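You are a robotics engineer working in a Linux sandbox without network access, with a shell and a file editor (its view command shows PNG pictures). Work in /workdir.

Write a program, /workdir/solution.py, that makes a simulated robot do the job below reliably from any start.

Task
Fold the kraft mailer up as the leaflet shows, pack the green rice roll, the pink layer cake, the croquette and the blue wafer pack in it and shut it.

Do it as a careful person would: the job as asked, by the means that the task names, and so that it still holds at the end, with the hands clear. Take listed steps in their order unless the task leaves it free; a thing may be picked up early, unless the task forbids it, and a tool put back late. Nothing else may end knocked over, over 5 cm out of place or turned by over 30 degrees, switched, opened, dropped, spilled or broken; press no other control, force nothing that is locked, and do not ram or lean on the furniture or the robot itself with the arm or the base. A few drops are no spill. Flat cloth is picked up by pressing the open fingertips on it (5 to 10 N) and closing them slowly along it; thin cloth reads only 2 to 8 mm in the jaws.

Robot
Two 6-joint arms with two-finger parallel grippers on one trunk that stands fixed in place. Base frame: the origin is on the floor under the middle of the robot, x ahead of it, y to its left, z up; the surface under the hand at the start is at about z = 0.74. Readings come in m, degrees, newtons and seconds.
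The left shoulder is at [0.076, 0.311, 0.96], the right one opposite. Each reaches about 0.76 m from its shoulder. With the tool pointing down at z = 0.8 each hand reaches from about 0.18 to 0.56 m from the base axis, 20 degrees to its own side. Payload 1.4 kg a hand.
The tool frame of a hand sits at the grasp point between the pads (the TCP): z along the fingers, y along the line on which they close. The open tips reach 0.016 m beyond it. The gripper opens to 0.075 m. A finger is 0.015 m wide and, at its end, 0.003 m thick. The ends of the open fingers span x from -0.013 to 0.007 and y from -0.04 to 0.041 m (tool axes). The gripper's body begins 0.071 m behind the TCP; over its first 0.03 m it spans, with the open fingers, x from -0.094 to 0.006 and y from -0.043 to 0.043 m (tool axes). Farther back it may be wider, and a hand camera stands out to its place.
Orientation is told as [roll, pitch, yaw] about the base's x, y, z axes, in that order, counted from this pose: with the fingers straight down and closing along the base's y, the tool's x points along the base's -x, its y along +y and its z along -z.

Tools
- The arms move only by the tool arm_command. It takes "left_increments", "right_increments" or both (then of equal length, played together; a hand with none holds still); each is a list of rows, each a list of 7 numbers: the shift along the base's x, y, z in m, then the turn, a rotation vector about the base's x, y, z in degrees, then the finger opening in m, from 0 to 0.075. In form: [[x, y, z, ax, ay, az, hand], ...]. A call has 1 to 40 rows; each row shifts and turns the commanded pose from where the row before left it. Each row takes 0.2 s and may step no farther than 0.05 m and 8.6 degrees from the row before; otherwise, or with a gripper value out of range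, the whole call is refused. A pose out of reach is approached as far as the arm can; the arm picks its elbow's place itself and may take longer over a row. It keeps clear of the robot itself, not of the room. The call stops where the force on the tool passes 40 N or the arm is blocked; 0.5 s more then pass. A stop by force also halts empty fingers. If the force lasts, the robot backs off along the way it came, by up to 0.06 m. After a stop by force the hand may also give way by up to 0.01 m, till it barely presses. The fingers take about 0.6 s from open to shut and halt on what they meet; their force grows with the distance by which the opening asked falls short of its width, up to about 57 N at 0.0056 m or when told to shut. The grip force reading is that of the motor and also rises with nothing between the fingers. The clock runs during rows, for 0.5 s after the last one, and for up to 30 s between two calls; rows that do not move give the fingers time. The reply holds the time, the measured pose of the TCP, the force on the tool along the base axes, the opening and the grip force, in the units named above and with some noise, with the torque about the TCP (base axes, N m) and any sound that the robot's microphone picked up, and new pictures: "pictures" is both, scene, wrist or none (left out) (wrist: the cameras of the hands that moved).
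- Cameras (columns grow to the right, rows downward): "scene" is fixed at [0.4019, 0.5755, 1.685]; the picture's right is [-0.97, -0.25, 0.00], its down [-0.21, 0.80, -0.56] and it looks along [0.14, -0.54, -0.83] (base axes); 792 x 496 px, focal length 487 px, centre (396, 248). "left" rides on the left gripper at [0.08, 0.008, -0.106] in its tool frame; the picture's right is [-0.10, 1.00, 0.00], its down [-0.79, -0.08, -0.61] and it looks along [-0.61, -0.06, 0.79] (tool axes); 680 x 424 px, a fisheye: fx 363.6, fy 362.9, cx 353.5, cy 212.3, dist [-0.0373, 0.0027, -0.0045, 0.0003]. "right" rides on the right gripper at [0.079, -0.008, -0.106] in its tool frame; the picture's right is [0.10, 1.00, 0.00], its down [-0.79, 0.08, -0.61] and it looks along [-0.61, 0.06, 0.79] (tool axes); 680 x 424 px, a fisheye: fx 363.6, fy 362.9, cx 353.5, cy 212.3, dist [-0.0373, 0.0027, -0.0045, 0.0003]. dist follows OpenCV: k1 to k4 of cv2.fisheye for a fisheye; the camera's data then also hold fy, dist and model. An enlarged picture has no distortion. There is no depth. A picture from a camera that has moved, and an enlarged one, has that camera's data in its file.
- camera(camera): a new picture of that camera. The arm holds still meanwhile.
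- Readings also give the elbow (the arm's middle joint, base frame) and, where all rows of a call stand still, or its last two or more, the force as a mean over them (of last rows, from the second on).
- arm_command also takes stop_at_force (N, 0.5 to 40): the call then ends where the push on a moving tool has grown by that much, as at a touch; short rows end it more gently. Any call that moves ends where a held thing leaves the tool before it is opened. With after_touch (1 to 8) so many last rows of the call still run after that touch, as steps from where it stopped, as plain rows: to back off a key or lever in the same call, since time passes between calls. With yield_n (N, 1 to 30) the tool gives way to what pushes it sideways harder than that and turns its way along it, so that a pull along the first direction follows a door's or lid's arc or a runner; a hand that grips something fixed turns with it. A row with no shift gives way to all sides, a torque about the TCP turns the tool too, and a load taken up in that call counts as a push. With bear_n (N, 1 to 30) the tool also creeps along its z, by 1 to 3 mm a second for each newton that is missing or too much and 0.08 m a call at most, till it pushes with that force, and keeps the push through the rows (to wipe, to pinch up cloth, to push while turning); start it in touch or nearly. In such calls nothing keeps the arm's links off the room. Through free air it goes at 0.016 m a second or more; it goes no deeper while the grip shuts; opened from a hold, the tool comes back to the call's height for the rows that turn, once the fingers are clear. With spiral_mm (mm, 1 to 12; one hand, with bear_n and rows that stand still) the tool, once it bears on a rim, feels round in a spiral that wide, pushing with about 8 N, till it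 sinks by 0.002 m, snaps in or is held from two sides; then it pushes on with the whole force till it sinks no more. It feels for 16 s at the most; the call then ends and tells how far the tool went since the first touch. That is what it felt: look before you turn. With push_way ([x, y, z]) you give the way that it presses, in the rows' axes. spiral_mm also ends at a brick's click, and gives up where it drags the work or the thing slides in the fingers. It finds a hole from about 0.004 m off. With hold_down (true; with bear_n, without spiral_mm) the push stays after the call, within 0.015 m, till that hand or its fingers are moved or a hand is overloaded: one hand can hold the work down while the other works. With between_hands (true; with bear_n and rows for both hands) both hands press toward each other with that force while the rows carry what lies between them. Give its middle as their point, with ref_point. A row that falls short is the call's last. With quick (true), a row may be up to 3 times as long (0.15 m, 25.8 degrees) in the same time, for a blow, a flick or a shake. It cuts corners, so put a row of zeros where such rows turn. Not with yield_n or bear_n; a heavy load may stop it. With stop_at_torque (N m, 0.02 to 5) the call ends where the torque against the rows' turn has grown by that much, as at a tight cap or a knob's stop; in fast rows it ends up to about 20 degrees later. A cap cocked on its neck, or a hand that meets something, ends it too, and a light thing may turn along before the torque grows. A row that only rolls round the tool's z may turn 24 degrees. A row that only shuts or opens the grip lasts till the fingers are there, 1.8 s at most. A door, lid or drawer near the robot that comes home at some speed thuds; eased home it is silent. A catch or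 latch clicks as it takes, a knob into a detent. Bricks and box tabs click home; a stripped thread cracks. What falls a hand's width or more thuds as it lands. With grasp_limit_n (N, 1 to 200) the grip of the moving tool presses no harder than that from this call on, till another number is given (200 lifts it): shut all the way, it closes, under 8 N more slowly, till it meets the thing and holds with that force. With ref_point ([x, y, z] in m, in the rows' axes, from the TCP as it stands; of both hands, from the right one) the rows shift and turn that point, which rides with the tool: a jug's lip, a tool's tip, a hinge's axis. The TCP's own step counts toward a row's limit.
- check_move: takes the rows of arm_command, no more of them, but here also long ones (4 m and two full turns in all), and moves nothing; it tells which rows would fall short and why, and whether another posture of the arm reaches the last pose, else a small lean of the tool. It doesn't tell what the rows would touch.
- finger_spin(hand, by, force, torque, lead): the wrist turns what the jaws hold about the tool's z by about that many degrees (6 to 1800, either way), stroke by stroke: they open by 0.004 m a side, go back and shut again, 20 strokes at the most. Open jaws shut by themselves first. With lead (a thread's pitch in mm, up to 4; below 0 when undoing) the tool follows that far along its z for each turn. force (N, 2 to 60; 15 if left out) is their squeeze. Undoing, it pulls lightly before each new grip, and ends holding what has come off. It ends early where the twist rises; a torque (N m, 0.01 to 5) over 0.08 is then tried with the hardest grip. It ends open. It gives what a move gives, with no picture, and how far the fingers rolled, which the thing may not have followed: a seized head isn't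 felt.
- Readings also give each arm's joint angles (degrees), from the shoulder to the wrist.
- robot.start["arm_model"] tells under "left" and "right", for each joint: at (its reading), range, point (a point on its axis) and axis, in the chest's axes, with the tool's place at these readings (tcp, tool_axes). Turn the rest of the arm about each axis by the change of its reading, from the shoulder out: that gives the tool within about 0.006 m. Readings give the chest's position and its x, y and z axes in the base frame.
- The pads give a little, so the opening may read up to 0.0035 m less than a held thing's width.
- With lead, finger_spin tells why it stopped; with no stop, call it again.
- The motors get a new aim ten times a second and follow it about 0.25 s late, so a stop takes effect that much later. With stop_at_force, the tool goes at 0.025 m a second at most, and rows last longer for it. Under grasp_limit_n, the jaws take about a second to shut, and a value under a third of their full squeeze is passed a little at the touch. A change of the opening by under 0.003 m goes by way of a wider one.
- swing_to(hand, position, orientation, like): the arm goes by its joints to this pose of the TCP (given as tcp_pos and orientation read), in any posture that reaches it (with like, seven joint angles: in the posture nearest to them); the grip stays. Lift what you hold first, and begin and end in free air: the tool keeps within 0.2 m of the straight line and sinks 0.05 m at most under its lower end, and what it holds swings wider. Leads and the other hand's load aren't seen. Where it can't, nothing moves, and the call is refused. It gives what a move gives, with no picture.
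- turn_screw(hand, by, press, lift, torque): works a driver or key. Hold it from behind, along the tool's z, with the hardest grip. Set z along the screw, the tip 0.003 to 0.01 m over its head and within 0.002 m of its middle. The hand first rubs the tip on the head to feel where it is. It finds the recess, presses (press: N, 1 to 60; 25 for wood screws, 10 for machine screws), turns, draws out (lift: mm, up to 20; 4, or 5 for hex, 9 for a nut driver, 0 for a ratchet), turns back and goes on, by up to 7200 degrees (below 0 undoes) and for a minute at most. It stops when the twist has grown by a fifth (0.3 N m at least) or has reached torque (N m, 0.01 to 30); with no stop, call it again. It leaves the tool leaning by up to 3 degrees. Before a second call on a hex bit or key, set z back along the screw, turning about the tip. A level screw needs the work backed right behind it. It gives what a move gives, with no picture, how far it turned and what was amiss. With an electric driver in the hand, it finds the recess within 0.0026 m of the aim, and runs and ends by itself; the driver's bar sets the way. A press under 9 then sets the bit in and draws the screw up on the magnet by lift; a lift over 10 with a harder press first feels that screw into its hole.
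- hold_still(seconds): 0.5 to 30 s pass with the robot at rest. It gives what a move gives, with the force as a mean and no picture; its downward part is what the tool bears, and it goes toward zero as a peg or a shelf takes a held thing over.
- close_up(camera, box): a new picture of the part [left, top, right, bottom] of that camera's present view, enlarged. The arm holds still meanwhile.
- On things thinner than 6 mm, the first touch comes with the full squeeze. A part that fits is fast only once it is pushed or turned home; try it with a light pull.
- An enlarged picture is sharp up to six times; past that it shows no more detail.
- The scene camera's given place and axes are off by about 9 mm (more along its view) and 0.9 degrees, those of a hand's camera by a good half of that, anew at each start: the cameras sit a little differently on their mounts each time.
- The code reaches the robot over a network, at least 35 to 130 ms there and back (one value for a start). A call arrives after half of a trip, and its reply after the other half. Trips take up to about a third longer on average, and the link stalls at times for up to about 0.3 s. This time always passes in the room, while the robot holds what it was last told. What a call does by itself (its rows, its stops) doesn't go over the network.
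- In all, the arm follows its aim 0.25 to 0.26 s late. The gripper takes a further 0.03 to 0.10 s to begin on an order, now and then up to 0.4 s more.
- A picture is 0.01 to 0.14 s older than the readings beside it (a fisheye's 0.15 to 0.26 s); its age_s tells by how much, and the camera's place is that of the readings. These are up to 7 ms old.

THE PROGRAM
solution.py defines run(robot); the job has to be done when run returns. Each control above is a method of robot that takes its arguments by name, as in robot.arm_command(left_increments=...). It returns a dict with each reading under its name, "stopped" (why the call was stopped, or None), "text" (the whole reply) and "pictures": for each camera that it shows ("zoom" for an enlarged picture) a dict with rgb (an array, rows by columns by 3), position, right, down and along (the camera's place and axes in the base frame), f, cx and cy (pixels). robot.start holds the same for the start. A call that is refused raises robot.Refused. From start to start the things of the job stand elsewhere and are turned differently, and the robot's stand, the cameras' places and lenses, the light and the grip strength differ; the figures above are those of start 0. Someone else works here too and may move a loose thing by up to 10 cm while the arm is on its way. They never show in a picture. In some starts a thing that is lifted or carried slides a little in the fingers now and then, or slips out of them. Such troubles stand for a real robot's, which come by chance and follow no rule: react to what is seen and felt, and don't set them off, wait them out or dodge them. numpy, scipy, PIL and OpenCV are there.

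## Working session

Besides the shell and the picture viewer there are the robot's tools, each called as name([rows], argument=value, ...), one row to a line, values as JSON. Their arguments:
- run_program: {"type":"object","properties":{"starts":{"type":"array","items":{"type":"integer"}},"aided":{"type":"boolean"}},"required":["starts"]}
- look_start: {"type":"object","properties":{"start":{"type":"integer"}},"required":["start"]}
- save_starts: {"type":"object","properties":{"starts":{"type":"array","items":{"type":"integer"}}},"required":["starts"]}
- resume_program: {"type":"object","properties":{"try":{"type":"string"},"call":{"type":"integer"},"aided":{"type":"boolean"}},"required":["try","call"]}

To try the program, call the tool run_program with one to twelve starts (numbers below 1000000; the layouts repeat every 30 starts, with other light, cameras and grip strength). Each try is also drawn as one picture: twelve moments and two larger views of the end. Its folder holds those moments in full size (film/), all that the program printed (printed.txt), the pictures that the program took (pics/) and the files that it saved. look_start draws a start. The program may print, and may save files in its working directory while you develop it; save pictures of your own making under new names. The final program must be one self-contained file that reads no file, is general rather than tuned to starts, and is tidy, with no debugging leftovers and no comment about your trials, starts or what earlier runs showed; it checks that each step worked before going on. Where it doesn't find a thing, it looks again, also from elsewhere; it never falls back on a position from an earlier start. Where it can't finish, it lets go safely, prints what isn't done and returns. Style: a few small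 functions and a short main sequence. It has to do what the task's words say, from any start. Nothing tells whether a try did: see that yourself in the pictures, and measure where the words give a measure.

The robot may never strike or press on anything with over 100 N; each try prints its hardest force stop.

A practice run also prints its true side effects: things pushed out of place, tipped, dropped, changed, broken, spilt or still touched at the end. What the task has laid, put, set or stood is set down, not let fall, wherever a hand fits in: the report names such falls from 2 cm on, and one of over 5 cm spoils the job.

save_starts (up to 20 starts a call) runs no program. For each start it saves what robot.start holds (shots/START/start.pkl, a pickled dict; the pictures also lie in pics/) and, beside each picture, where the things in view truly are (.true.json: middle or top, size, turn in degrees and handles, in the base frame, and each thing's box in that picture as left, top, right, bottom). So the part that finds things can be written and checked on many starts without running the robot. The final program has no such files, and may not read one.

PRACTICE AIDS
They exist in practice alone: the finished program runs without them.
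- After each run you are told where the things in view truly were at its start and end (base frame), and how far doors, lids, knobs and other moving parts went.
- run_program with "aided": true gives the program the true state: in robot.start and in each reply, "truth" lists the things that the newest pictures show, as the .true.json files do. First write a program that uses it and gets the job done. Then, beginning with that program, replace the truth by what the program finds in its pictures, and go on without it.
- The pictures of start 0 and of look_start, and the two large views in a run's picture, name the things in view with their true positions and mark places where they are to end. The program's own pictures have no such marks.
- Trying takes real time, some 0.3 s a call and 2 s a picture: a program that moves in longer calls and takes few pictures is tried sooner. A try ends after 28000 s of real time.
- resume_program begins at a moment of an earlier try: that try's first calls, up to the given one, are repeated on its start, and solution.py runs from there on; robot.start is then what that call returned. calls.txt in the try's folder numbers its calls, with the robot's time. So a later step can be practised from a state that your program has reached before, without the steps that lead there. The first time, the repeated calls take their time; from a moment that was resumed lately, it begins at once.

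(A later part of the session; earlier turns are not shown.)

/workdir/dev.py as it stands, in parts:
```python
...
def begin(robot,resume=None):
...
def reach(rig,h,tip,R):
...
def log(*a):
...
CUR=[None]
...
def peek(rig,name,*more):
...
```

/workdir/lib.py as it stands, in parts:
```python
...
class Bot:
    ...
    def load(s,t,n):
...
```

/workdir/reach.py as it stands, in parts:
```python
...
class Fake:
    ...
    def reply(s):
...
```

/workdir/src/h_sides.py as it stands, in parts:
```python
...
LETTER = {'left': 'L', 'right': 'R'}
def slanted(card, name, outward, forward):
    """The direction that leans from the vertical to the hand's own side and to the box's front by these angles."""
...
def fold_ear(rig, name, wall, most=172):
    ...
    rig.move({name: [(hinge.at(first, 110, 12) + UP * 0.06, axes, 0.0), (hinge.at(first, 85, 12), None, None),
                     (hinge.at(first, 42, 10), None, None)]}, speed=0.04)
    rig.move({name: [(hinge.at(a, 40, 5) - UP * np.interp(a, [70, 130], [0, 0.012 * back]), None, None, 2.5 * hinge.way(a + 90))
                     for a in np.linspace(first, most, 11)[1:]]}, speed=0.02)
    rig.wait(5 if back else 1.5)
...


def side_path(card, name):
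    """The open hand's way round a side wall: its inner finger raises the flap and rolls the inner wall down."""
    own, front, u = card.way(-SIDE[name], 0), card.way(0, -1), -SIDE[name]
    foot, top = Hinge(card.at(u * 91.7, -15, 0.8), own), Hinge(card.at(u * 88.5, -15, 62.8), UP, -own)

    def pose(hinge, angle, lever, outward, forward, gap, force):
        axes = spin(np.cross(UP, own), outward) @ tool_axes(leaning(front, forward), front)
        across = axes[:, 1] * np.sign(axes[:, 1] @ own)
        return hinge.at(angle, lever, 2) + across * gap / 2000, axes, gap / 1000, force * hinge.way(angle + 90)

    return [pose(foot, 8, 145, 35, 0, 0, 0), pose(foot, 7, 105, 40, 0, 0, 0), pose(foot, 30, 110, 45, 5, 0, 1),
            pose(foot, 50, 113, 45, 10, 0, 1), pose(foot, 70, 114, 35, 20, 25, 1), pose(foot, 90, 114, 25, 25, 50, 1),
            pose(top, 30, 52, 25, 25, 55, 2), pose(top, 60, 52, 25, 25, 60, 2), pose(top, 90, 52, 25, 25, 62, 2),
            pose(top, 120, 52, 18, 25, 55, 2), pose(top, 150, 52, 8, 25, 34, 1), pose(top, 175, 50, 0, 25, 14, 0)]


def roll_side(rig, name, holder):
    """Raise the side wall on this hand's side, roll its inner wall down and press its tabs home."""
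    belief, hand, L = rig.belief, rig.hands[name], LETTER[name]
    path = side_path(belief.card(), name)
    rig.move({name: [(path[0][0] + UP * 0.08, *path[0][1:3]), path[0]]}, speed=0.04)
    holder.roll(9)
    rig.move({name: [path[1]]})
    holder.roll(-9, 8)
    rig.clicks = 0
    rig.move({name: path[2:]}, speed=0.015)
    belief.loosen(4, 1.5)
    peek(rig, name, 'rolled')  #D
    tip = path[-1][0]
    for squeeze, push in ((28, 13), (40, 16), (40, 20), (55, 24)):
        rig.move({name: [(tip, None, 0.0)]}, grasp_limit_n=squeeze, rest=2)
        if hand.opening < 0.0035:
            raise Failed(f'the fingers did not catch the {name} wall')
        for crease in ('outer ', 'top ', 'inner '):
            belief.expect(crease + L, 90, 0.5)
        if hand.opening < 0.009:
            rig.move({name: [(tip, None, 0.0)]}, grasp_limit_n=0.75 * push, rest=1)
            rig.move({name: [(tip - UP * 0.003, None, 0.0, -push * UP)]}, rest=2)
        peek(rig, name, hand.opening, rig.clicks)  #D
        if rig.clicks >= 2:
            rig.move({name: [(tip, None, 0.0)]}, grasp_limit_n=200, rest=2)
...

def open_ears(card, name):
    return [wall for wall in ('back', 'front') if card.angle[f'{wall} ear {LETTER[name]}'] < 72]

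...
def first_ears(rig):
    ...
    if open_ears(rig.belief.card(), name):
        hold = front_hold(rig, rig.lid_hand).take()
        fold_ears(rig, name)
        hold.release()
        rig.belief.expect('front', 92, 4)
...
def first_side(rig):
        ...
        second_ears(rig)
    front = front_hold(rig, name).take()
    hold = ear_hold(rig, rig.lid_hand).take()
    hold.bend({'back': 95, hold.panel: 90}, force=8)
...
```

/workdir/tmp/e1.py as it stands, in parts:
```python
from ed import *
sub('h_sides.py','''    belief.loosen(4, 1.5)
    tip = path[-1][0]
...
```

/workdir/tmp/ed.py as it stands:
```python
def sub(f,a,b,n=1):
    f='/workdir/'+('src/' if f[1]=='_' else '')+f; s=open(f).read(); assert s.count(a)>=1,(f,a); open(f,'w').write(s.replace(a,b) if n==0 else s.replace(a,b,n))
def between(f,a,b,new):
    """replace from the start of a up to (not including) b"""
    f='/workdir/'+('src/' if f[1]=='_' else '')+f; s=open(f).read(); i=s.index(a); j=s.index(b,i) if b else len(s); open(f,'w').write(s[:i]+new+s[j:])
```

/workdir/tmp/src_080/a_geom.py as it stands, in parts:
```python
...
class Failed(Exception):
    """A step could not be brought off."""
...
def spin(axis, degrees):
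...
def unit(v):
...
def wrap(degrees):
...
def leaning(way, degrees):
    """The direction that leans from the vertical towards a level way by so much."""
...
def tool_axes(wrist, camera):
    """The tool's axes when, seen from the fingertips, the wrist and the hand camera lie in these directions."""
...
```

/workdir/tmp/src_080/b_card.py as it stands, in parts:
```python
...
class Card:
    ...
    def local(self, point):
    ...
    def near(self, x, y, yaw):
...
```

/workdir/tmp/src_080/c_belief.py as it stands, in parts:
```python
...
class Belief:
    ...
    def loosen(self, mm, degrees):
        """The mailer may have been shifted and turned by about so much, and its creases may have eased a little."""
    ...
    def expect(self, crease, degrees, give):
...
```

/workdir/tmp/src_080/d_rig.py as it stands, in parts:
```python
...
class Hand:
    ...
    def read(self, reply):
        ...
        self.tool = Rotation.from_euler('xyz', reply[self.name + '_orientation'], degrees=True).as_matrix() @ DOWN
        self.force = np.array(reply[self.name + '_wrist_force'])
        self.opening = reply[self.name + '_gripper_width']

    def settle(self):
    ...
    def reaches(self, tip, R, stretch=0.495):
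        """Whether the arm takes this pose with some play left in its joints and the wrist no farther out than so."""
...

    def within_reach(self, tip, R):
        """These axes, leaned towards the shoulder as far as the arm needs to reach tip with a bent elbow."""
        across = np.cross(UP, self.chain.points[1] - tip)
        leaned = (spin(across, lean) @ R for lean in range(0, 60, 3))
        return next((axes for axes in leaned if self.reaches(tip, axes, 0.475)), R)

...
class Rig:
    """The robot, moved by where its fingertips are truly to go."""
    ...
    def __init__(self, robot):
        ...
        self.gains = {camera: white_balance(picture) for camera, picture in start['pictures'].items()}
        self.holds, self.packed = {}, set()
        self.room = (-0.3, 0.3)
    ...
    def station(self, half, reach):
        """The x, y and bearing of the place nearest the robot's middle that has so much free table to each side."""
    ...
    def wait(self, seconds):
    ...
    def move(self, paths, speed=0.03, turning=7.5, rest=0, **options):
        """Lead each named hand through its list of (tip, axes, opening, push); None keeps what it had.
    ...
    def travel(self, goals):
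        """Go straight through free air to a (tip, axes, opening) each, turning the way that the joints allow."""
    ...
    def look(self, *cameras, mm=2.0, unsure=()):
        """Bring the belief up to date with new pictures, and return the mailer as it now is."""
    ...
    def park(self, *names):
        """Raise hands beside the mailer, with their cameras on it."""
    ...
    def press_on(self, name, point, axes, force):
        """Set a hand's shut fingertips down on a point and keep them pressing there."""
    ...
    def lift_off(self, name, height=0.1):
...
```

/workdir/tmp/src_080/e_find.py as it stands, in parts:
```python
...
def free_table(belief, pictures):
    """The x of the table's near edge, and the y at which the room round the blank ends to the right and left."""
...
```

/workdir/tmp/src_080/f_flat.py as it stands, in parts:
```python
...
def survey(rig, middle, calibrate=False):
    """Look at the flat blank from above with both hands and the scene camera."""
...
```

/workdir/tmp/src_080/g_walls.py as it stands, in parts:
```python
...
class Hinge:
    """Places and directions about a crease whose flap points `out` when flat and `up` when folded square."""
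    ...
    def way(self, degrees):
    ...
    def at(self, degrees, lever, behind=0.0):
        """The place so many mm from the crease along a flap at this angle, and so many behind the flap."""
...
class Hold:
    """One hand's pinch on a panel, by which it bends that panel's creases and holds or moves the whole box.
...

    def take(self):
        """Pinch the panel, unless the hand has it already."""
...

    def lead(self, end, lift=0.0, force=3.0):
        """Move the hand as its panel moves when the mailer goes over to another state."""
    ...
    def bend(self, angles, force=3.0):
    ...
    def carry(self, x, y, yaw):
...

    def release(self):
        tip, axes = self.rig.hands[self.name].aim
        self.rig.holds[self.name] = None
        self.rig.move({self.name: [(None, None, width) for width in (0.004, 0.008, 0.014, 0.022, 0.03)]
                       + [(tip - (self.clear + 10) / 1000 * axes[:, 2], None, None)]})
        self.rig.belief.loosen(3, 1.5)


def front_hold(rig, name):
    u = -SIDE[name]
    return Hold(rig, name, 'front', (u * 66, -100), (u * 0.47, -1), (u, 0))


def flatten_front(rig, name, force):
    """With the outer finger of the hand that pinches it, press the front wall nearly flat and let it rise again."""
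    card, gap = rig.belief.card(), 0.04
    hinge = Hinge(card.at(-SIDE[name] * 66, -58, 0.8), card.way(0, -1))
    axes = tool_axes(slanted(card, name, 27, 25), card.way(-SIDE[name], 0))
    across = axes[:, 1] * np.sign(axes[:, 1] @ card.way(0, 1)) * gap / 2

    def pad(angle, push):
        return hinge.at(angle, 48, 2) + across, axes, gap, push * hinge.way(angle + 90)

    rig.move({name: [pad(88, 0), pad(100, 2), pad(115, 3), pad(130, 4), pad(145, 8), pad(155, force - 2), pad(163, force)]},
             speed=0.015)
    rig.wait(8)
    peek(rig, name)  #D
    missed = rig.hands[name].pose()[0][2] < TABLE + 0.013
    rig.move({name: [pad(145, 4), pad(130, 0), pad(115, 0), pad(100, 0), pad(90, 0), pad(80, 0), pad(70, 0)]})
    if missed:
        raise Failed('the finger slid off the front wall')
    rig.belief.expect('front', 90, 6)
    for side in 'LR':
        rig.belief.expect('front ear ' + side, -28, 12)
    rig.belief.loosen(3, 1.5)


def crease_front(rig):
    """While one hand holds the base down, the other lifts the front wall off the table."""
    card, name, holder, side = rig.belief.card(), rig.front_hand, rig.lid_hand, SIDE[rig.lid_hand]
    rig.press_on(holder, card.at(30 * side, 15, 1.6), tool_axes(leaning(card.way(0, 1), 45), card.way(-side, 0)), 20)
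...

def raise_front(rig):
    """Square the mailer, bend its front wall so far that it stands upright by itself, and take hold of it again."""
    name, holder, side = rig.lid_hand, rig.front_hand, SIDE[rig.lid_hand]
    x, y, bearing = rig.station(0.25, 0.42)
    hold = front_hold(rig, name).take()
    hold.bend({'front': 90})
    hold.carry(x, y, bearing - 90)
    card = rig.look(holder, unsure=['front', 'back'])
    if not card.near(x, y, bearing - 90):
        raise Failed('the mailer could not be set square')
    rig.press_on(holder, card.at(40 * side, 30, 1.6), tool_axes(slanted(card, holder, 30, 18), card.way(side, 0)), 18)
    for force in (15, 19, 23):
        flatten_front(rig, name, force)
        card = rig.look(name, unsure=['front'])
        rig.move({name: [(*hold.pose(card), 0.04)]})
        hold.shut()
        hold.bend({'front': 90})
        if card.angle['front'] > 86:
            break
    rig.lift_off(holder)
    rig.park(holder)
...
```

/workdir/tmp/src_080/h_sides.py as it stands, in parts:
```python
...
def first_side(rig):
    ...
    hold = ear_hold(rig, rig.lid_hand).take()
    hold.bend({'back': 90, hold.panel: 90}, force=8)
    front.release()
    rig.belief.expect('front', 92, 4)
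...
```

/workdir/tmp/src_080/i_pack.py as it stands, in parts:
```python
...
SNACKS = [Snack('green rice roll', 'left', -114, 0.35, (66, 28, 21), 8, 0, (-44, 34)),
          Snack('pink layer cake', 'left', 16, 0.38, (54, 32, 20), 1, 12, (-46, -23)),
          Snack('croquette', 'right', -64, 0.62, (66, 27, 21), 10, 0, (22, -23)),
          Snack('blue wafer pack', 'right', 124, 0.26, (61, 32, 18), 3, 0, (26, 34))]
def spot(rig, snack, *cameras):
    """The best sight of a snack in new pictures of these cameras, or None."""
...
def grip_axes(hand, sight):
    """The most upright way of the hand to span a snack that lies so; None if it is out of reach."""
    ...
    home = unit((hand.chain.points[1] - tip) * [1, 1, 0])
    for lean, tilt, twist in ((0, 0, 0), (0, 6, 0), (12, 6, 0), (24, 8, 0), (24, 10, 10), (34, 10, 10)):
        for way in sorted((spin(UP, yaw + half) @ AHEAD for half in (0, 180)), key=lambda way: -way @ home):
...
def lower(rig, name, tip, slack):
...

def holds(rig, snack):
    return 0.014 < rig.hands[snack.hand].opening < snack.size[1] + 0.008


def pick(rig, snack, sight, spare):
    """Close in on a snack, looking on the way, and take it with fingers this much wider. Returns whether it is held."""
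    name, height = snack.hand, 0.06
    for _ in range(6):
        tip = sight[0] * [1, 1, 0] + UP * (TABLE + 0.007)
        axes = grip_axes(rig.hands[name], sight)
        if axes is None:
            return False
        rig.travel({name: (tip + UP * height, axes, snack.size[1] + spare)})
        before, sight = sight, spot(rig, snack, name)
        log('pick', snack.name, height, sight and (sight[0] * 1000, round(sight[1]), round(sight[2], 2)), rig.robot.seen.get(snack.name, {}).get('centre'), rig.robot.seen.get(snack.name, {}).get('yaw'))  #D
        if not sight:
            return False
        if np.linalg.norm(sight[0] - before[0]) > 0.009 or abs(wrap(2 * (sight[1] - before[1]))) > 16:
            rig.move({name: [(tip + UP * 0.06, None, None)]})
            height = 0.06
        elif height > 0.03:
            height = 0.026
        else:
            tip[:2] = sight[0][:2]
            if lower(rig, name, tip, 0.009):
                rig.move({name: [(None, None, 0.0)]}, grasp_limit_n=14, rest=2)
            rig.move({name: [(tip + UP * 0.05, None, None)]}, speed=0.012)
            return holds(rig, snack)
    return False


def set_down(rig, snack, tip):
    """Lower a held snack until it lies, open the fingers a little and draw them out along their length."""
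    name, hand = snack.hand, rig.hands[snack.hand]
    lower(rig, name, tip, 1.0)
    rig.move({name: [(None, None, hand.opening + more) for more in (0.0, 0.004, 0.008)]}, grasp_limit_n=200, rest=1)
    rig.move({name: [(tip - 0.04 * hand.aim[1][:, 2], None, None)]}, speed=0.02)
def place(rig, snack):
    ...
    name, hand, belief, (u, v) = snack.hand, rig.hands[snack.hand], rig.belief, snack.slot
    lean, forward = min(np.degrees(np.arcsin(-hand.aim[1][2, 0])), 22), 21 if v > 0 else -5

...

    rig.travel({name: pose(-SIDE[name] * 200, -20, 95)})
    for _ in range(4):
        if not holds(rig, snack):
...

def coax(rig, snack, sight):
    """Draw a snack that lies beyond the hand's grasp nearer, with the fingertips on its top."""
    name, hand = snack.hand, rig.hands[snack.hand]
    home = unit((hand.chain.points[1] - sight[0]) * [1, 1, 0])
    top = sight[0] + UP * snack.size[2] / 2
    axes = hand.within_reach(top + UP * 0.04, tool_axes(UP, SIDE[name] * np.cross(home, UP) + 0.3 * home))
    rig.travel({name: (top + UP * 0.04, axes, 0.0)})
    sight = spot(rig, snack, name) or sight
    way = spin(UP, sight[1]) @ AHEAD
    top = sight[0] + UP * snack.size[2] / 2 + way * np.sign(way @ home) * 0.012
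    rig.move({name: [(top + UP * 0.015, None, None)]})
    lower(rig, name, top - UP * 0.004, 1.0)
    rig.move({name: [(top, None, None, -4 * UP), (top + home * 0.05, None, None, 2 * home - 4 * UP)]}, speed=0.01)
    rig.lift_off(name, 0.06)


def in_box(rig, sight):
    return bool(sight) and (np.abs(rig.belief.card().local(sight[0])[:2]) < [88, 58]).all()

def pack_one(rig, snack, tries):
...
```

```bash
cd /workdir; cp tmp/src_080/h_sides.py src/; cd tmp; cat > e2.py <<'E'
from ed import *
# ---- readings
sub('d_rig.py',"        self.opening = reply[self.name + '_gripper_width']\n","        self.opening, self.squeeze = reply[self.name + '_gripper_width'], reply[self.name + '_grip_force']\n")
sub('d_rig.py',"        self.force = np.array(reply[self.name + '_wrist_force'])\n","        self.force = np.array(reply[self.name + '_wrist_force'])  #D\n")
# ---- holds
between('g_walls.py','    def take(self):','    def lead(self','''    def held(self):
        return self.rig.holds.get(self.name) == self.panel

    def take(self):
        """Pinch the panel, unless the hand has it already."""
        rig, name = self.rig, self.name
        if not self.held():
            rig.travel({name: (*self.pose(rig.belief.card(), self.clear), 0.04)})
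            card = rig.look(name)
            tip, axes = self.pose(card)
            rig.move({name: [(*self.pose(card, self.clear), 0.04), (tip, axes, 0.04)]}, speed=0.02)
            log('take', name, self.panel, 1000 * (rig.hands[name].pose()[0] - tip) @ axes)  #D
            if (tip - rig.hands[name].pose()[0]) @ axes[:, 2] > 0.01:
                raise Failed(f'the {name} fingers landed on an edge')
            rig.move({name: [(None, None, 0.02), (None, None, 0.01), (None, None, 0.0)]}, rest=2)
            if rig.hands[name].opening < 0.00055:
                raise Failed(f'the {name} hand missed the panel that it was to pinch')
            rig.holds[name] = self.panel
        return self

''')
between('g_walls.py','    def release(self):','def crease_front','''    def release(self):
        if self.held():
            tip, axes = self.rig.hands[self.name].aim
            self.rig.holds[self.name] = None
            self.rig.move({self.name: [(None, None, width) for width in (0.004, 0.008, 0.014, 0.022, 0.03)]
                           + [(tip - (self.clear + 10) / 1000 * axes[:, 2], None, None)]})
            self.rig.belief.loosen(3, 1.5)


def front_hold(rig, name):
    u = -SIDE[name]
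    return Hold(rig, name, 'front', (u * 59, -100), (u * 0.47, -1), (u, 0))


def flatten_front(rig, name, force):
    """With the outer finger of the hand that pinches it, press the front wall down and let it rise again.

    Returns whether the wall went nearly flat.
    """
    card, hand, gap = rig.belief.card(), rig.hands[name], 0.04
    hinge = Hinge(card.at(-SIDE[name] * 64, -58, 0.8), card.way(0, -1))
    axes = tool_axes(slanted(card, name, 27, 25), card.way(-SIDE[name], 0))
    across = axes[:, 1] * np.sign(axes[:, 1] @ card.way(0, 1)) * gap / 2

    def pad(angle, push=0.0, down=0.0, lever=48):
        return hinge.at(angle, lever, 2) + across, axes, gap, push * hinge.way(angle + 90) - down * UP

    rig.holds[name] = None
    rig.move({name: [pad(88), pad(100, 2, 1), pad(115, 3, 2), pad(130, 4, 2), pad(145, 7, 2), pad(155, force - 2),
                     pad(163, force)]}, speed=0.015)
    rig.wait(8)
    peek(rig, name)  #D
    _, ahead, higher = card.local(hand.pose()[0]) - card.local(hand.aim[0])
    rig.move({name: [pad(145, 4), pad(130), pad(115), pad(100), pad(92), (pad(92)[0] - 0.07 * axes[:, 2], None, None)]})
    rig.belief.loosen(3, 1.5)
    if ahead < -12:
        raise Failed('the finger slid off the front wall')
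    rig.belief.expect('front', 98, 6)
    for side in 'LR':
        rig.belief.expect('front ear ' + side, -40, 8)
    return higher < 5


''')
between('g_walls.py','def raise_front(rig):',None,'''def raise_front(rig):
    """Square the mailer and bend its front wall so far that it stands upright by itself."""
    name, holder, side = rig.lid_hand, rig.front_hand, SIDE[rig.lid_hand]
    x, y, bearing = rig.station(0.25, 0.42)
    hold = front_hold(rig, name).take()
    hold.bend({'front': 90})
    hold.carry(x, y, bearing - 90)
    card = rig.look(holder, unsure=['front', 'back'])
    if not card.near(x, y, bearing - 90):
        raise Failed('the mailer could not be set square')
    rig.press_on(holder, card.at(34 * side, 26, 1.6), tool_axes(slanted(card, holder, 30, 18), card.way(side, 0)), 25)
    for force in (15, 19, 23):
        hold.take()
        if flatten_front(rig, name, force):
            break
    rig.lift_off(holder)
    rig.park(*HANDS)
    if rig.look(*HANDS, unsure=['front']).angle['front'] < 85:
        raise Failed('the front wall did not stay up')
''')
# ---- ears
sub('h_sides.py','hinge.at(first, 42, 10)','hinge.at(first, 37, 10)')
sub('h_sides.py','hinge.at(a, 40, 5)','hinge.at(a, 35, 5)',0)
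between('h_sides.py','def side_path','def open_ears','''def side_path(card, name):
    """The open hand's way to a side flap, and its way round it: it raises the flap and rolls the inner wall down."""
    own, front, u = card.way(-SIDE[name], 0), card.way(0, -1), -SIDE[name]
    foot, top = Hinge(card.at(u * 91.7, -15, 0.8), own), Hinge(card.at(u * 88.5, -15, 62.8), UP, -own)

    def pose(hinge, angle, lever, outward, forward, gap, force):
        axes = spin(np.cross(UP, own), outward) @ tool_axes(leaning(front, forward), front)
        across = axes[:, 1] * np.sign(axes[:, 1] @ own)
        return hinge.at(angle, lever, 2) + across * gap / 2000, axes, gap / 1000, force * hinge.way(angle + 90)

    roll = [pose(top, 90, 52, 25, 25, 62, 2), pose(top, 120, 52, 18, 25, 55, 2), pose(top, 150, 52, 8, 25, 34, 1),
            pose(top, 175, 50, 0, 25, 14, 0)]
    if card.angle['outer ' + LETTER[name]] > 30:
        return [pose(foot, 80, 90, 45, 25, 75, 0), pose(foot, 80, 90, 45, 25, 75, 0), pose(top, 55, 55, 42, 25, 72, 0)] + roll
    return [pose(foot, 8, 145, 35, 0, 0, 0), pose(foot, 7, 105, 40, 0, 0, 0), pose(foot, 30, 110, 45, 5, 0, 1),
            pose(foot, 50, 113, 45, 10, 0, 1), pose(foot, 70, 114, 35, 20, 25, 1), pose(foot, 90, 114, 25, 25, 50, 1),
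            pose(top, 30, 52, 25, 25, 55, 2), pose(top, 60, 52, 25, 25, 60, 2)] + roll


def click_home(rig, name, holder, clicks):
    """Squeeze a rolled wall and push its inner layer down, harder each time, until so many tabs have clicked."""
    hand, tip = rig.hands[name], rig.hands[name].aim[0]
    for squeeze, push in ((28, 13), (40, 16), (40, 20), (55, 24)):
        rig.move({name: [(tip, None, 0.0)]}, grasp_limit_n=squeeze, rest=2)
        if hand.opening < 0.0035:
            return False
        if push > 16:
            holder.release()
        if hand.opening < 0.009:
            rig.move({name: [(tip, None, 0.0)]}, grasp_limit_n=0.75 * push, rest=1)
            rig.move({name: [(tip - UP * 0.003, None, 0.0, -push * UP)]}, rest=2)
        peek(rig, name, hand.opening, rig.clicks)  #D
        if rig.clicks >= clicks:
            rig.move({name: [(tip, None, 0.0)]}, grasp_limit_n=200, rest=2)
            return True
    return False


def roll_side(rig, name, holder):
    """Raise the side wall on this hand's side, roll its inner wall down and press its tabs home."""
    belief, L = rig.belief, LETTER[name]
    path, clicks = side_path(belief.card(), name), 2 if name == rig.front_hand else 4
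    rig.move({name: [(path[0][0] + UP * 0.08, *path[0][1:3]), path[0]]}, speed=0.04)
    holder.roll(9)
    rig.move({name: [path[1]]})
    holder.roll(-9, 8)
    rig.move({name: path[2:]}, speed=0.015)
    belief.loosen(4, 1.5)
    if click_home(rig, name, holder, clicks):
        for crease in ('outer ', 'top ', 'inner '):
            belief.expect(crease + L, 90, 0.5)
        rig.holds[name] = 'outer ' + L
        return
    rig.move({name: [pose[:3] for pose in path[:-5:-1]] + [(path[-4][0] + UP * 0.07, None, 0.075)]}, grasp_limit_n=200)
    for crease, angle in (('outer ', 30), ('top ', 25), ('inner ', 35), ('back ear ', 10)):
        belief.expect(crease + L, angle, 12)
    raise Failed(f'the tabs of the {name} wall did not click home')


def side_hold(rig, name):
    u = -SIDE[name]
    return Hold(rig, name, 'outer ' + LETTER[name], (u * 124, -12, 2.5), (u, -0.55), (0, -1))


def ear_hold(rig, name):
    u = -SIDE[name]
    return Hold(rig, name, 'back ear ' + LETTER[name], (u * 120, 92), (u * 0.9, 1), (u, -0.9))


''')
sub('h_sides.py','''        hold = front_hold(rig, rig.lid_hand).take()
        fold_ears''','''        hold = front_hold(rig, rig.lid_hand).take()
        hold.bend({'front': 90})
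        fold_ears''')
sub('h_sides.py','''    front = front_hold(rig, name).take()
''','')
sub('h_sides.py',"hold.bend({'back': 90, hold.panel: 90}, force=8)\n    front.release()","hold.bend({'back': 91, hold.panel: 90}, force=8)\n    front_hold(rig, name).release()")
E
python e2.py; cat ../reach.py | head -40; grep -n "\.shut()" ../src/*.py
```

```text
"""kinematic dry run of the steps at a given room"""
import dev,sys
from dev import *
start=pickle.load(open('/workdir/shots/0/start.pkl','rb'))
class Fake:
    Refused=KeyError; start=start; seen={}; n=0
    def reply(s):
        r={'text':'heard: click, click','stopped':None}
        for h,H in s.rig.hands.items():
            q=H.chain.inverse(*H.told,H.aim_q)[0]; full=np.zeros(7); full[Chain.JOINTS]=np.degrees(q)
            r.update({h+'_joint angles':full,h+'_tcp_pos':H.told[0],h+'_orientation':Rotation.from_matrix(H.told[1]@DOWN).as_euler('xyz',degrees=True),h+'_wrist_force':np.zeros(3),h+'_gripper_width':max(H.told_opening,s.w)})
        return r
    def arm_command(s,**k): return s.reply()
    def hold_still(s,**k): return s.reply()
dev.log=lambda *a:None; dev.peek=lambda *a:None
Rig.look=lambda s,*a,**k:s.belief.card(); Rig.picture=lambda s,c:None; Belief.update=lambda *a:None; Snack.find=lambda *a:None
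W={}; Hand.STIFFNESS=Hand.STIFFNESS*1e6
def st(self,*a):
    r=dev._steer(self,*a); P=self.chain.forward(self.aim_q)[2]; d=np.linalg.norm(P[3]-P[1]); w=W.setdefault((NOW[0],self.name[0]),[0,0,None])
    if self.miss>w[0]: w[0]=self.miss; w[2]=np.degrees(self.aim_q).round().astype(int).tolist()
    w[1]=max(w[1],d); return r
Hand.steer=st; NOW=['']
_exp=Belief.expect
Belief.expect=lambda s,c,a,g:_exp(s,c,{('front',25):42}.get((c,a),a),g)
def dry(room,edge=0.26,last=None):
    W.clear(); f=Fake(); f.w=0.006; rig=Rig(f); f.rig=rig; rig.room=room
    x,y,b=rig.station(0.245,0.38); side=1 if y>-0.031 else -1; rig.lid_hand,rig.front_hand=HANDS[::side]; b=90*side-90; c=Card(np.r_[0,0,np.radians(b),np.zeros(16)])
    rig.belief.x[54:57]=[*(np.array([max(x,edge+0.1),y-0.03*side])-c.at(*HUB,0)[:2]),np.radians(b)]
    NOW[0]='pre'; rig.park(*HANDS)
    for step in STEPS[1:]:
        NOW[0]=step.__name__
        if step.__name__=='pack':
            for s in SNACKS:
                NOW[0]='place '+s.name[:5]; f.w=0.028; rig.move({s.hand:[(np.array([0.4,SIDE[s.hand]*0.35,0.82]),tool_axes(UP,-AHEAD),0.0)]}); place(rig,s); f.w=0.006; rig.park(s.hand)
        else:
            try: step(rig)
            except Failed as e: print(step.__name__,e); break
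        if step.__name__==last: break
    print('room',room,'y %.2f %.2f %.2f'%(y,rig.station(0.25,0.42)[1],rig.station(0.17,0.42)[1]),'edge',edge)
    for k,w in W.items():
```

```bash
cd /workdir/tmp; cat > e3.py <<'E'
from ed import *
sub('h_sides.py',"return [pose(foot, 80, 90, 45, 25, 75, 0), pose(foot, 80, 90, 45, 25, 75, 0), pose(top, 55, 55, 42, 25, 72, 0)] + roll","return [pose(foot, 80, 90, 45, 25, 75, 0), pose(top, 55, 55, 42, 25, 72, 0)] + roll")
between('h_sides.py','def roll_side','def side_hold','''def roll_side(rig, name, holder):
    """Raise the side wall on this hand's side, roll its inner wall down and press its tabs home."""
    belief, L = rig.belief, LETTER[name]
    path, creases = side_path(belief.card(), name), [f'{part} {L}' for part in ('outer', 'top', 'inner')]
    rig.move({name: [(path[0][0] + UP * 0.08, *path[0][1:3]), path[0]]}, speed=0.04)
    if path[0][0][2] < TABLE + 0.04:
        holder.roll(9)
        rig.move({name: [path[1]]})
        holder.roll(-9, 8)
    rig.move({name: path[1:]}, speed=0.015)
    belief.loosen(4, 1.5)
    peek(rig, name, 'rolled')  #D
    if click_home(rig, name, holder, 2 if name == rig.front_hand else 4):
        for crease in creases:
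            belief.expect(crease, 90, 0.5)
        rig.holds[name] = creases[0]
        return
    rig.move({name: [pose[:3] for pose in path[:-5:-1]] + [(path[-4][0] + UP * 0.07, None, 0.075)]}, grasp_limit_n=200)
    rig.park(name)
    for crease, angle in zip(creases, (30, 25, 35)):
        belief.expect(crease, angle, 12)
    if rig.look(name, 'scene', mm=5, unsure=creases).angle[creases[0]] < 30:
        belief.expect('back ear ' + L, 10, 12)
    raise Failed(f'the tabs of the {name} wall did not click home')


''')
# ---- packing
sub('i_pack.py','(-46, -23)','(-46, -19)'); sub('i_pack.py','(22, -23)','(22, -19)')
sub('i_pack.py','21 if v > 0 else -5','21 if v > 0 else 5')
sub('i_pack.py','(24, 10, 10), (34, 10, 10))','(24, 10, 12), (30, 10, 20), (34, 10, 27))')
between('i_pack.py','def holds(','def set_down','''def holds(rig, snack):
    hand = rig.hands[snack.hand]
    return 0.014 < hand.opening < snack.size[1] + 0.008 and hand.squeeze > 4


def pick(rig, snack, sight, spare):
    """Close in on a snack, looking on the way, and take it with fingers this much wider. Returns whether it is held."""
    name, height = snack.hand, 0.06
    for _ in range(6):
        tip = sight[0] * [1, 1, 0] + UP * (TABLE + 0.007)
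        axes = grip_axes(rig.hands[name], sight)
        if axes is None:
            return False
        across = unit(axes[:, 1] * [1, 1, 0])
        askew = abs(across @ spin(UP, sight[1]) @ AHEAD)
        rig.travel({name: (tip + UP * height, axes, snack.size[1] + spare + 0.02 * askew)})
        before, sight = sight, spot(rig, snack, name)
        log('pick', snack.name, height, sight and (sight[0] * 1000, round(sight[1]), round(sight[2], 2)), rig.robot.seen.get(snack.name, {}).get('centre'), rig.robot.seen.get(snack.name, {}).get('yaw'), 'lean', round(np.degrees(np.arccos(-axes[2, 2]))))  #D
        if not sight:
            return False
        shift = sight[0] - before[0]
        if abs(shift @ across) > 0.009 or np.linalg.norm(shift) > 0.02 or abs(wrap(2 * (sight[1] - before[1]))) > 16:
            rig.move({name: [(tip + UP * 0.06, None, None)]})
            height = 0.06
        elif height > 0.03:
            height = 0.026
        else:
            tip += (shift + across * (shift @ across)) / 2
            if lower(rig, name, tip, 0.009):
                rig.move({name: [(None, None, 0.0)]}, grasp_limit_n=14, rest=2)
            rig.move({name: [(tip + UP * 0.04, None, None)]}, speed=0.012)
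            return holds(rig, snack)
    return False


''')
sub('i_pack.py',"    rig.travel({name: pose(-SIDE[name] * 200, -20, 95)})\n","    rig.travel({name: pose(-SIDE[name] * 180, -20, 48)})\n    rig.move({name: [pose(-SIDE[name] * 160, -20, 95)]})\n")
between('i_pack.py','def coax','def in_box','''def coax(rig, snack, sight):
    """Draw a snack that lies beyond the hand's grasp nearer, sideways if that will do, with the fingertips on its top."""
    name, hand = snack.hand, rig.hands[snack.hand]
    home = (hand.chain.points[1] - sight[0]) * [1, 1, 0]
    top = sight[0] + UP * snack.size[2] / 2
    axes = hand.within_reach(top + UP * 0.03, tool_axes(UP, SIDE[name] * np.cross(home, UP) + 0.3 * home), 0.49)
    rig.travel({name: (top + UP * 0.03, axes, 0.0)})
    sight = spot(rig, snack, name) or sight
    top, across = sight[0] + UP * snack.size[2] / 2, spin(UP, sight[1]) @ LEFT
    way = unit(across * (across @ home) + 0.2 * home)
    far = np.clip(np.linalg.norm(home) - 0.6, 0.03, 0.06)
    rig.move({name: [(top + UP * 0.015, None, None)]})
    lower(rig, name, top - UP * 0.004, 1.0)
    rig.move({name: [(top, None, None, -4 * UP), (top + way * far, None, None, 2 * way - 4 * UP)]}, speed=0.01)
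    rig.lift_off(name, 0.06)


''')
sub('d_rig.py','''    def within_reach(self, tip, R):
        """These axes, leaned towards the shoulder as far as the arm needs to reach tip with a bent elbow."""
        across = np.cross(UP, self.chain.points[1] - tip)
        leaned = (spin(across, lean) @ R for lean in range(0, 60, 3))
        return next((axes for axes in leaned if self.reaches(tip, axes, 0.475)), R)''','''    def within_reach(self, tip, R, stretch=0.475):
        """These axes, leaned towards the shoulder as far as the arm needs to reach tip with a bent elbow."""
        across = np.cross(UP, self.chain.points[1] - tip)
        leaned = (spin(across, lean) @ R for lean in range(0, 66, 3))
        return next((axes for axes in leaned if self.reaches(tip, axes, stretch)), R)''')
sub('../reach.py'[3:],"h+'_gripper_width'","h+'_grip_force':20,h+'_gripper_width'")
E
python e3.py; cd ..; tail -8 reach.py; python - <<'E'
from dev import *
start=pickle.load(open('/workdir/shots/0/start.pkl','rb'))
class F: start=start
rig=Rig(F); H=rig.hands['right']
for d in (0.62,0.65,0.68,0.69,0.70,0.71,0.72,0.74):
    top=np.array([0.076+d*0.974,-0.311-d*0.228,0.763]); home=(H.chain.points[1]-top)*[1,1,0]
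    R=H.within_reach(top+UP*0.03,tool_axes(UP,-np.cross(home,UP)+0.3*home),0.49)
    print(d,round(np.degrees(np.arccos(-R[2,2]))),H.reaches(top,R,0.5),(top-0.122*R[:,2]+0.08*R[:,0])[2]-0.74, [ (a,(lambda R:None if R is None else round(np.degrees(np.arccos(-R[2,2]))))(grip_axes(H,(top-UP*0.01,-13+a,1)))) for a in (0,30,55,77,90)])
for d in (0.56,0.58,0.60):
    top=np.array([0.076+d*0.974,-0.311-d*0.228,0.763])
    print(d,[ (a,(lambda R:None if R is None else round(np.degrees(np.arccos(-R[2,2]))))(grip_axes(H,(top-UP*0.01,-13+a,1)))) for a in (-77,-55,0,30,55,77,90)])
E
python reach.py "[(-0.3,0.3,0.26),(-0.45,0.1,0.26),(-0.2,0.4,0.26)]"
```

```text
            try: step(rig)
            except Failed as e: print(step.__name__,e); break
        if step.__name__==last: break
    print('room',room,'y %.2f %.2f %.2f'%(y,rig.station(0.25,0.42)[1],rig.station(0.17,0.42)[1]),'edge',edge)
    for k,w in W.items():
        if w[0]>0.004 or w[1]>0.497: print('   ',k,'%.3f %.3f'%tuple(w[:2]),w[2] if w[0]>0.004 else '')
if __name__=='__main__':
    for room in eval(sys.argv[1]): dry(room[:2],*room[2:])
0.62 36 True 0.10818816536059983 [(0, None), (30, None), (55, None), (77, None), (90, None)]
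0.65 42 True 0.09828180751577853 [(0, None), (30, None), (55, None), (77, None), (90, None)]
0.68 51 True 0.08191218780394172 [(0, None), (30, None), (55, None), (77, None), (90, None)]
0.69 57 True 0.07016674512092613 [(0, None), (30, None), (55, None), (77, None), (90, None)]
0.7 60 True 0.06409195451003025 [(0, None), (30, None), (55, None), (77, None), (90, None)]
0.71 63 True 0.057904533708089234 [(0, None), (30, None), (55, None), (77, None), (90, None)]
0.72 0 False 0.144999999999878 [(0, None), (30, None), (55, None), (77, None), (90, None)]
0.74 0 False 0.144999999999878 [(0, None), (30, None), (55, None), (77, None), (90, None)]
0.56 [(-77, 31), (-55, 26), (0, 31), (30, 25), (55, 26), (77, 31), (90, 35)]
0.58 [(-77, 35), (-55, 31), (0, 35), (30, 31), (55, 31), (77, 35), (90, None)]
0.6 [(-77, None), (-55, 35), (0, None), (30, None), (55, 35), (77, None), (90, None)]
room (-0.3, 0.3) y 0.00 0.00 0.00 edge 0.26
room (-0.45, 0.1) y -0.14 -0.15 -0.07 edge 0.26
    ('second_ears', 'r') 0.034 0.360 [-24, 19, 127, 20, 47, -118]
    ('right_wing', 'r') 0.006 0.480 [-4, 46, 57, 88, 61, 0]
room (-0.2, 0.4) y 0.04 0.05 0.00 edge 0.26
```

```bash
cd /workdir/tmp; cat > e4.py <<'E'
from ed import *
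between('i_pack.py','def coax','def in_box','''def coax(rig, snack, sight):
    """Draw a snack that lies beyond the hand's grasp nearer: the first time with its tray, after that by its top."""
    name, hand = snack.hand, rig.hands[snack.hand]
    home = (hand.chain.points[1] - sight[0]) * [1, 1, 0]
    across = spin(UP, sight[1]) @ LEFT
    across *= np.sign(across @ home)
    if name in rig.trays_drawn:
        offset, force, way = UP * snack.size[2] / 2, 4, unit(across + 0.3 * home) * np.clip(np.linalg.norm(home) - 0.58, 0.03, 0.06)
    else:
        offset, force, way = across * 0.038 - UP * 0.01, 7, unit(home) * 0.036
    rig.trays_drawn.add(name)
    above = sight[0] + offset * [1, 1, 0] + UP * 0.04
    axes = hand.within_reach(above, tool_axes(UP, SIDE[name] * np.cross(home, UP) + 0.3 * home), 0.49)
    rig.travel({name: (above, axes, 0.0)})
    point = (spot(rig, snack, name) or sight)[0] + offset
    rig.move({name: [(point + UP * 0.025, None, None)]})
    lower(rig, name, point - UP * 0.004, 1.0)
    rig.move({name: [(point, None, None, -force * UP), (point + way, None, None, force * (0.5 * unit(way) - UP))]}, speed=0.01)
    rig.lift_off(name, 0.06)


''')
sub('d_rig.py',"self.holds, self.packed = {}, set()","self.holds, self.packed, self.trays_drawn = {}, set(), set()")
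E
python e4.py; cd ..; cat >> dev.py <<'E'
def pickonly(robot):
    """only find, coax and pick the snacks, and lay them on the blank"""
    global place,in_box
    rig=begin(robot); CUR[0]=rig
    edge,*rig.room=free_table(rig.belief,survey(rig,0.0,calibrate=True)); rig.belief.table_edge=edge
    done=set()
    def place(rig,s):
        p=np.array([0.36+0.05*(s.slot[1]>0),SIDE[s.hand]*0.09,0.79]); R=tool_axes(UP,SIDE[s.hand]*LEFT)
        rig.travel({s.hand:(p,R,None)}); ok=holds(rig,s); log('HELD',s.name,ok,rig.hands[s.hand].opening)
        if ok: done.add(s.name)
        set_down(rig,s,p-UP*0.042)
    in_box=lambda rig,sight:False
    for tries in range(4):
        for s in SNACKS:
            if s.name not in done:
                try: pack_one(rig,s,tries)
                except Failed as e: log('RETRY',e)
    log('== end',rig.robot.n,len(done)); print('DONE',len(done))
E
cat > solution.py <<'E'
import sys; sys.path.insert(0,'/workdir')
from dev import *
def run(robot): pickonly(robot)
E
```

```text
(no output)
```

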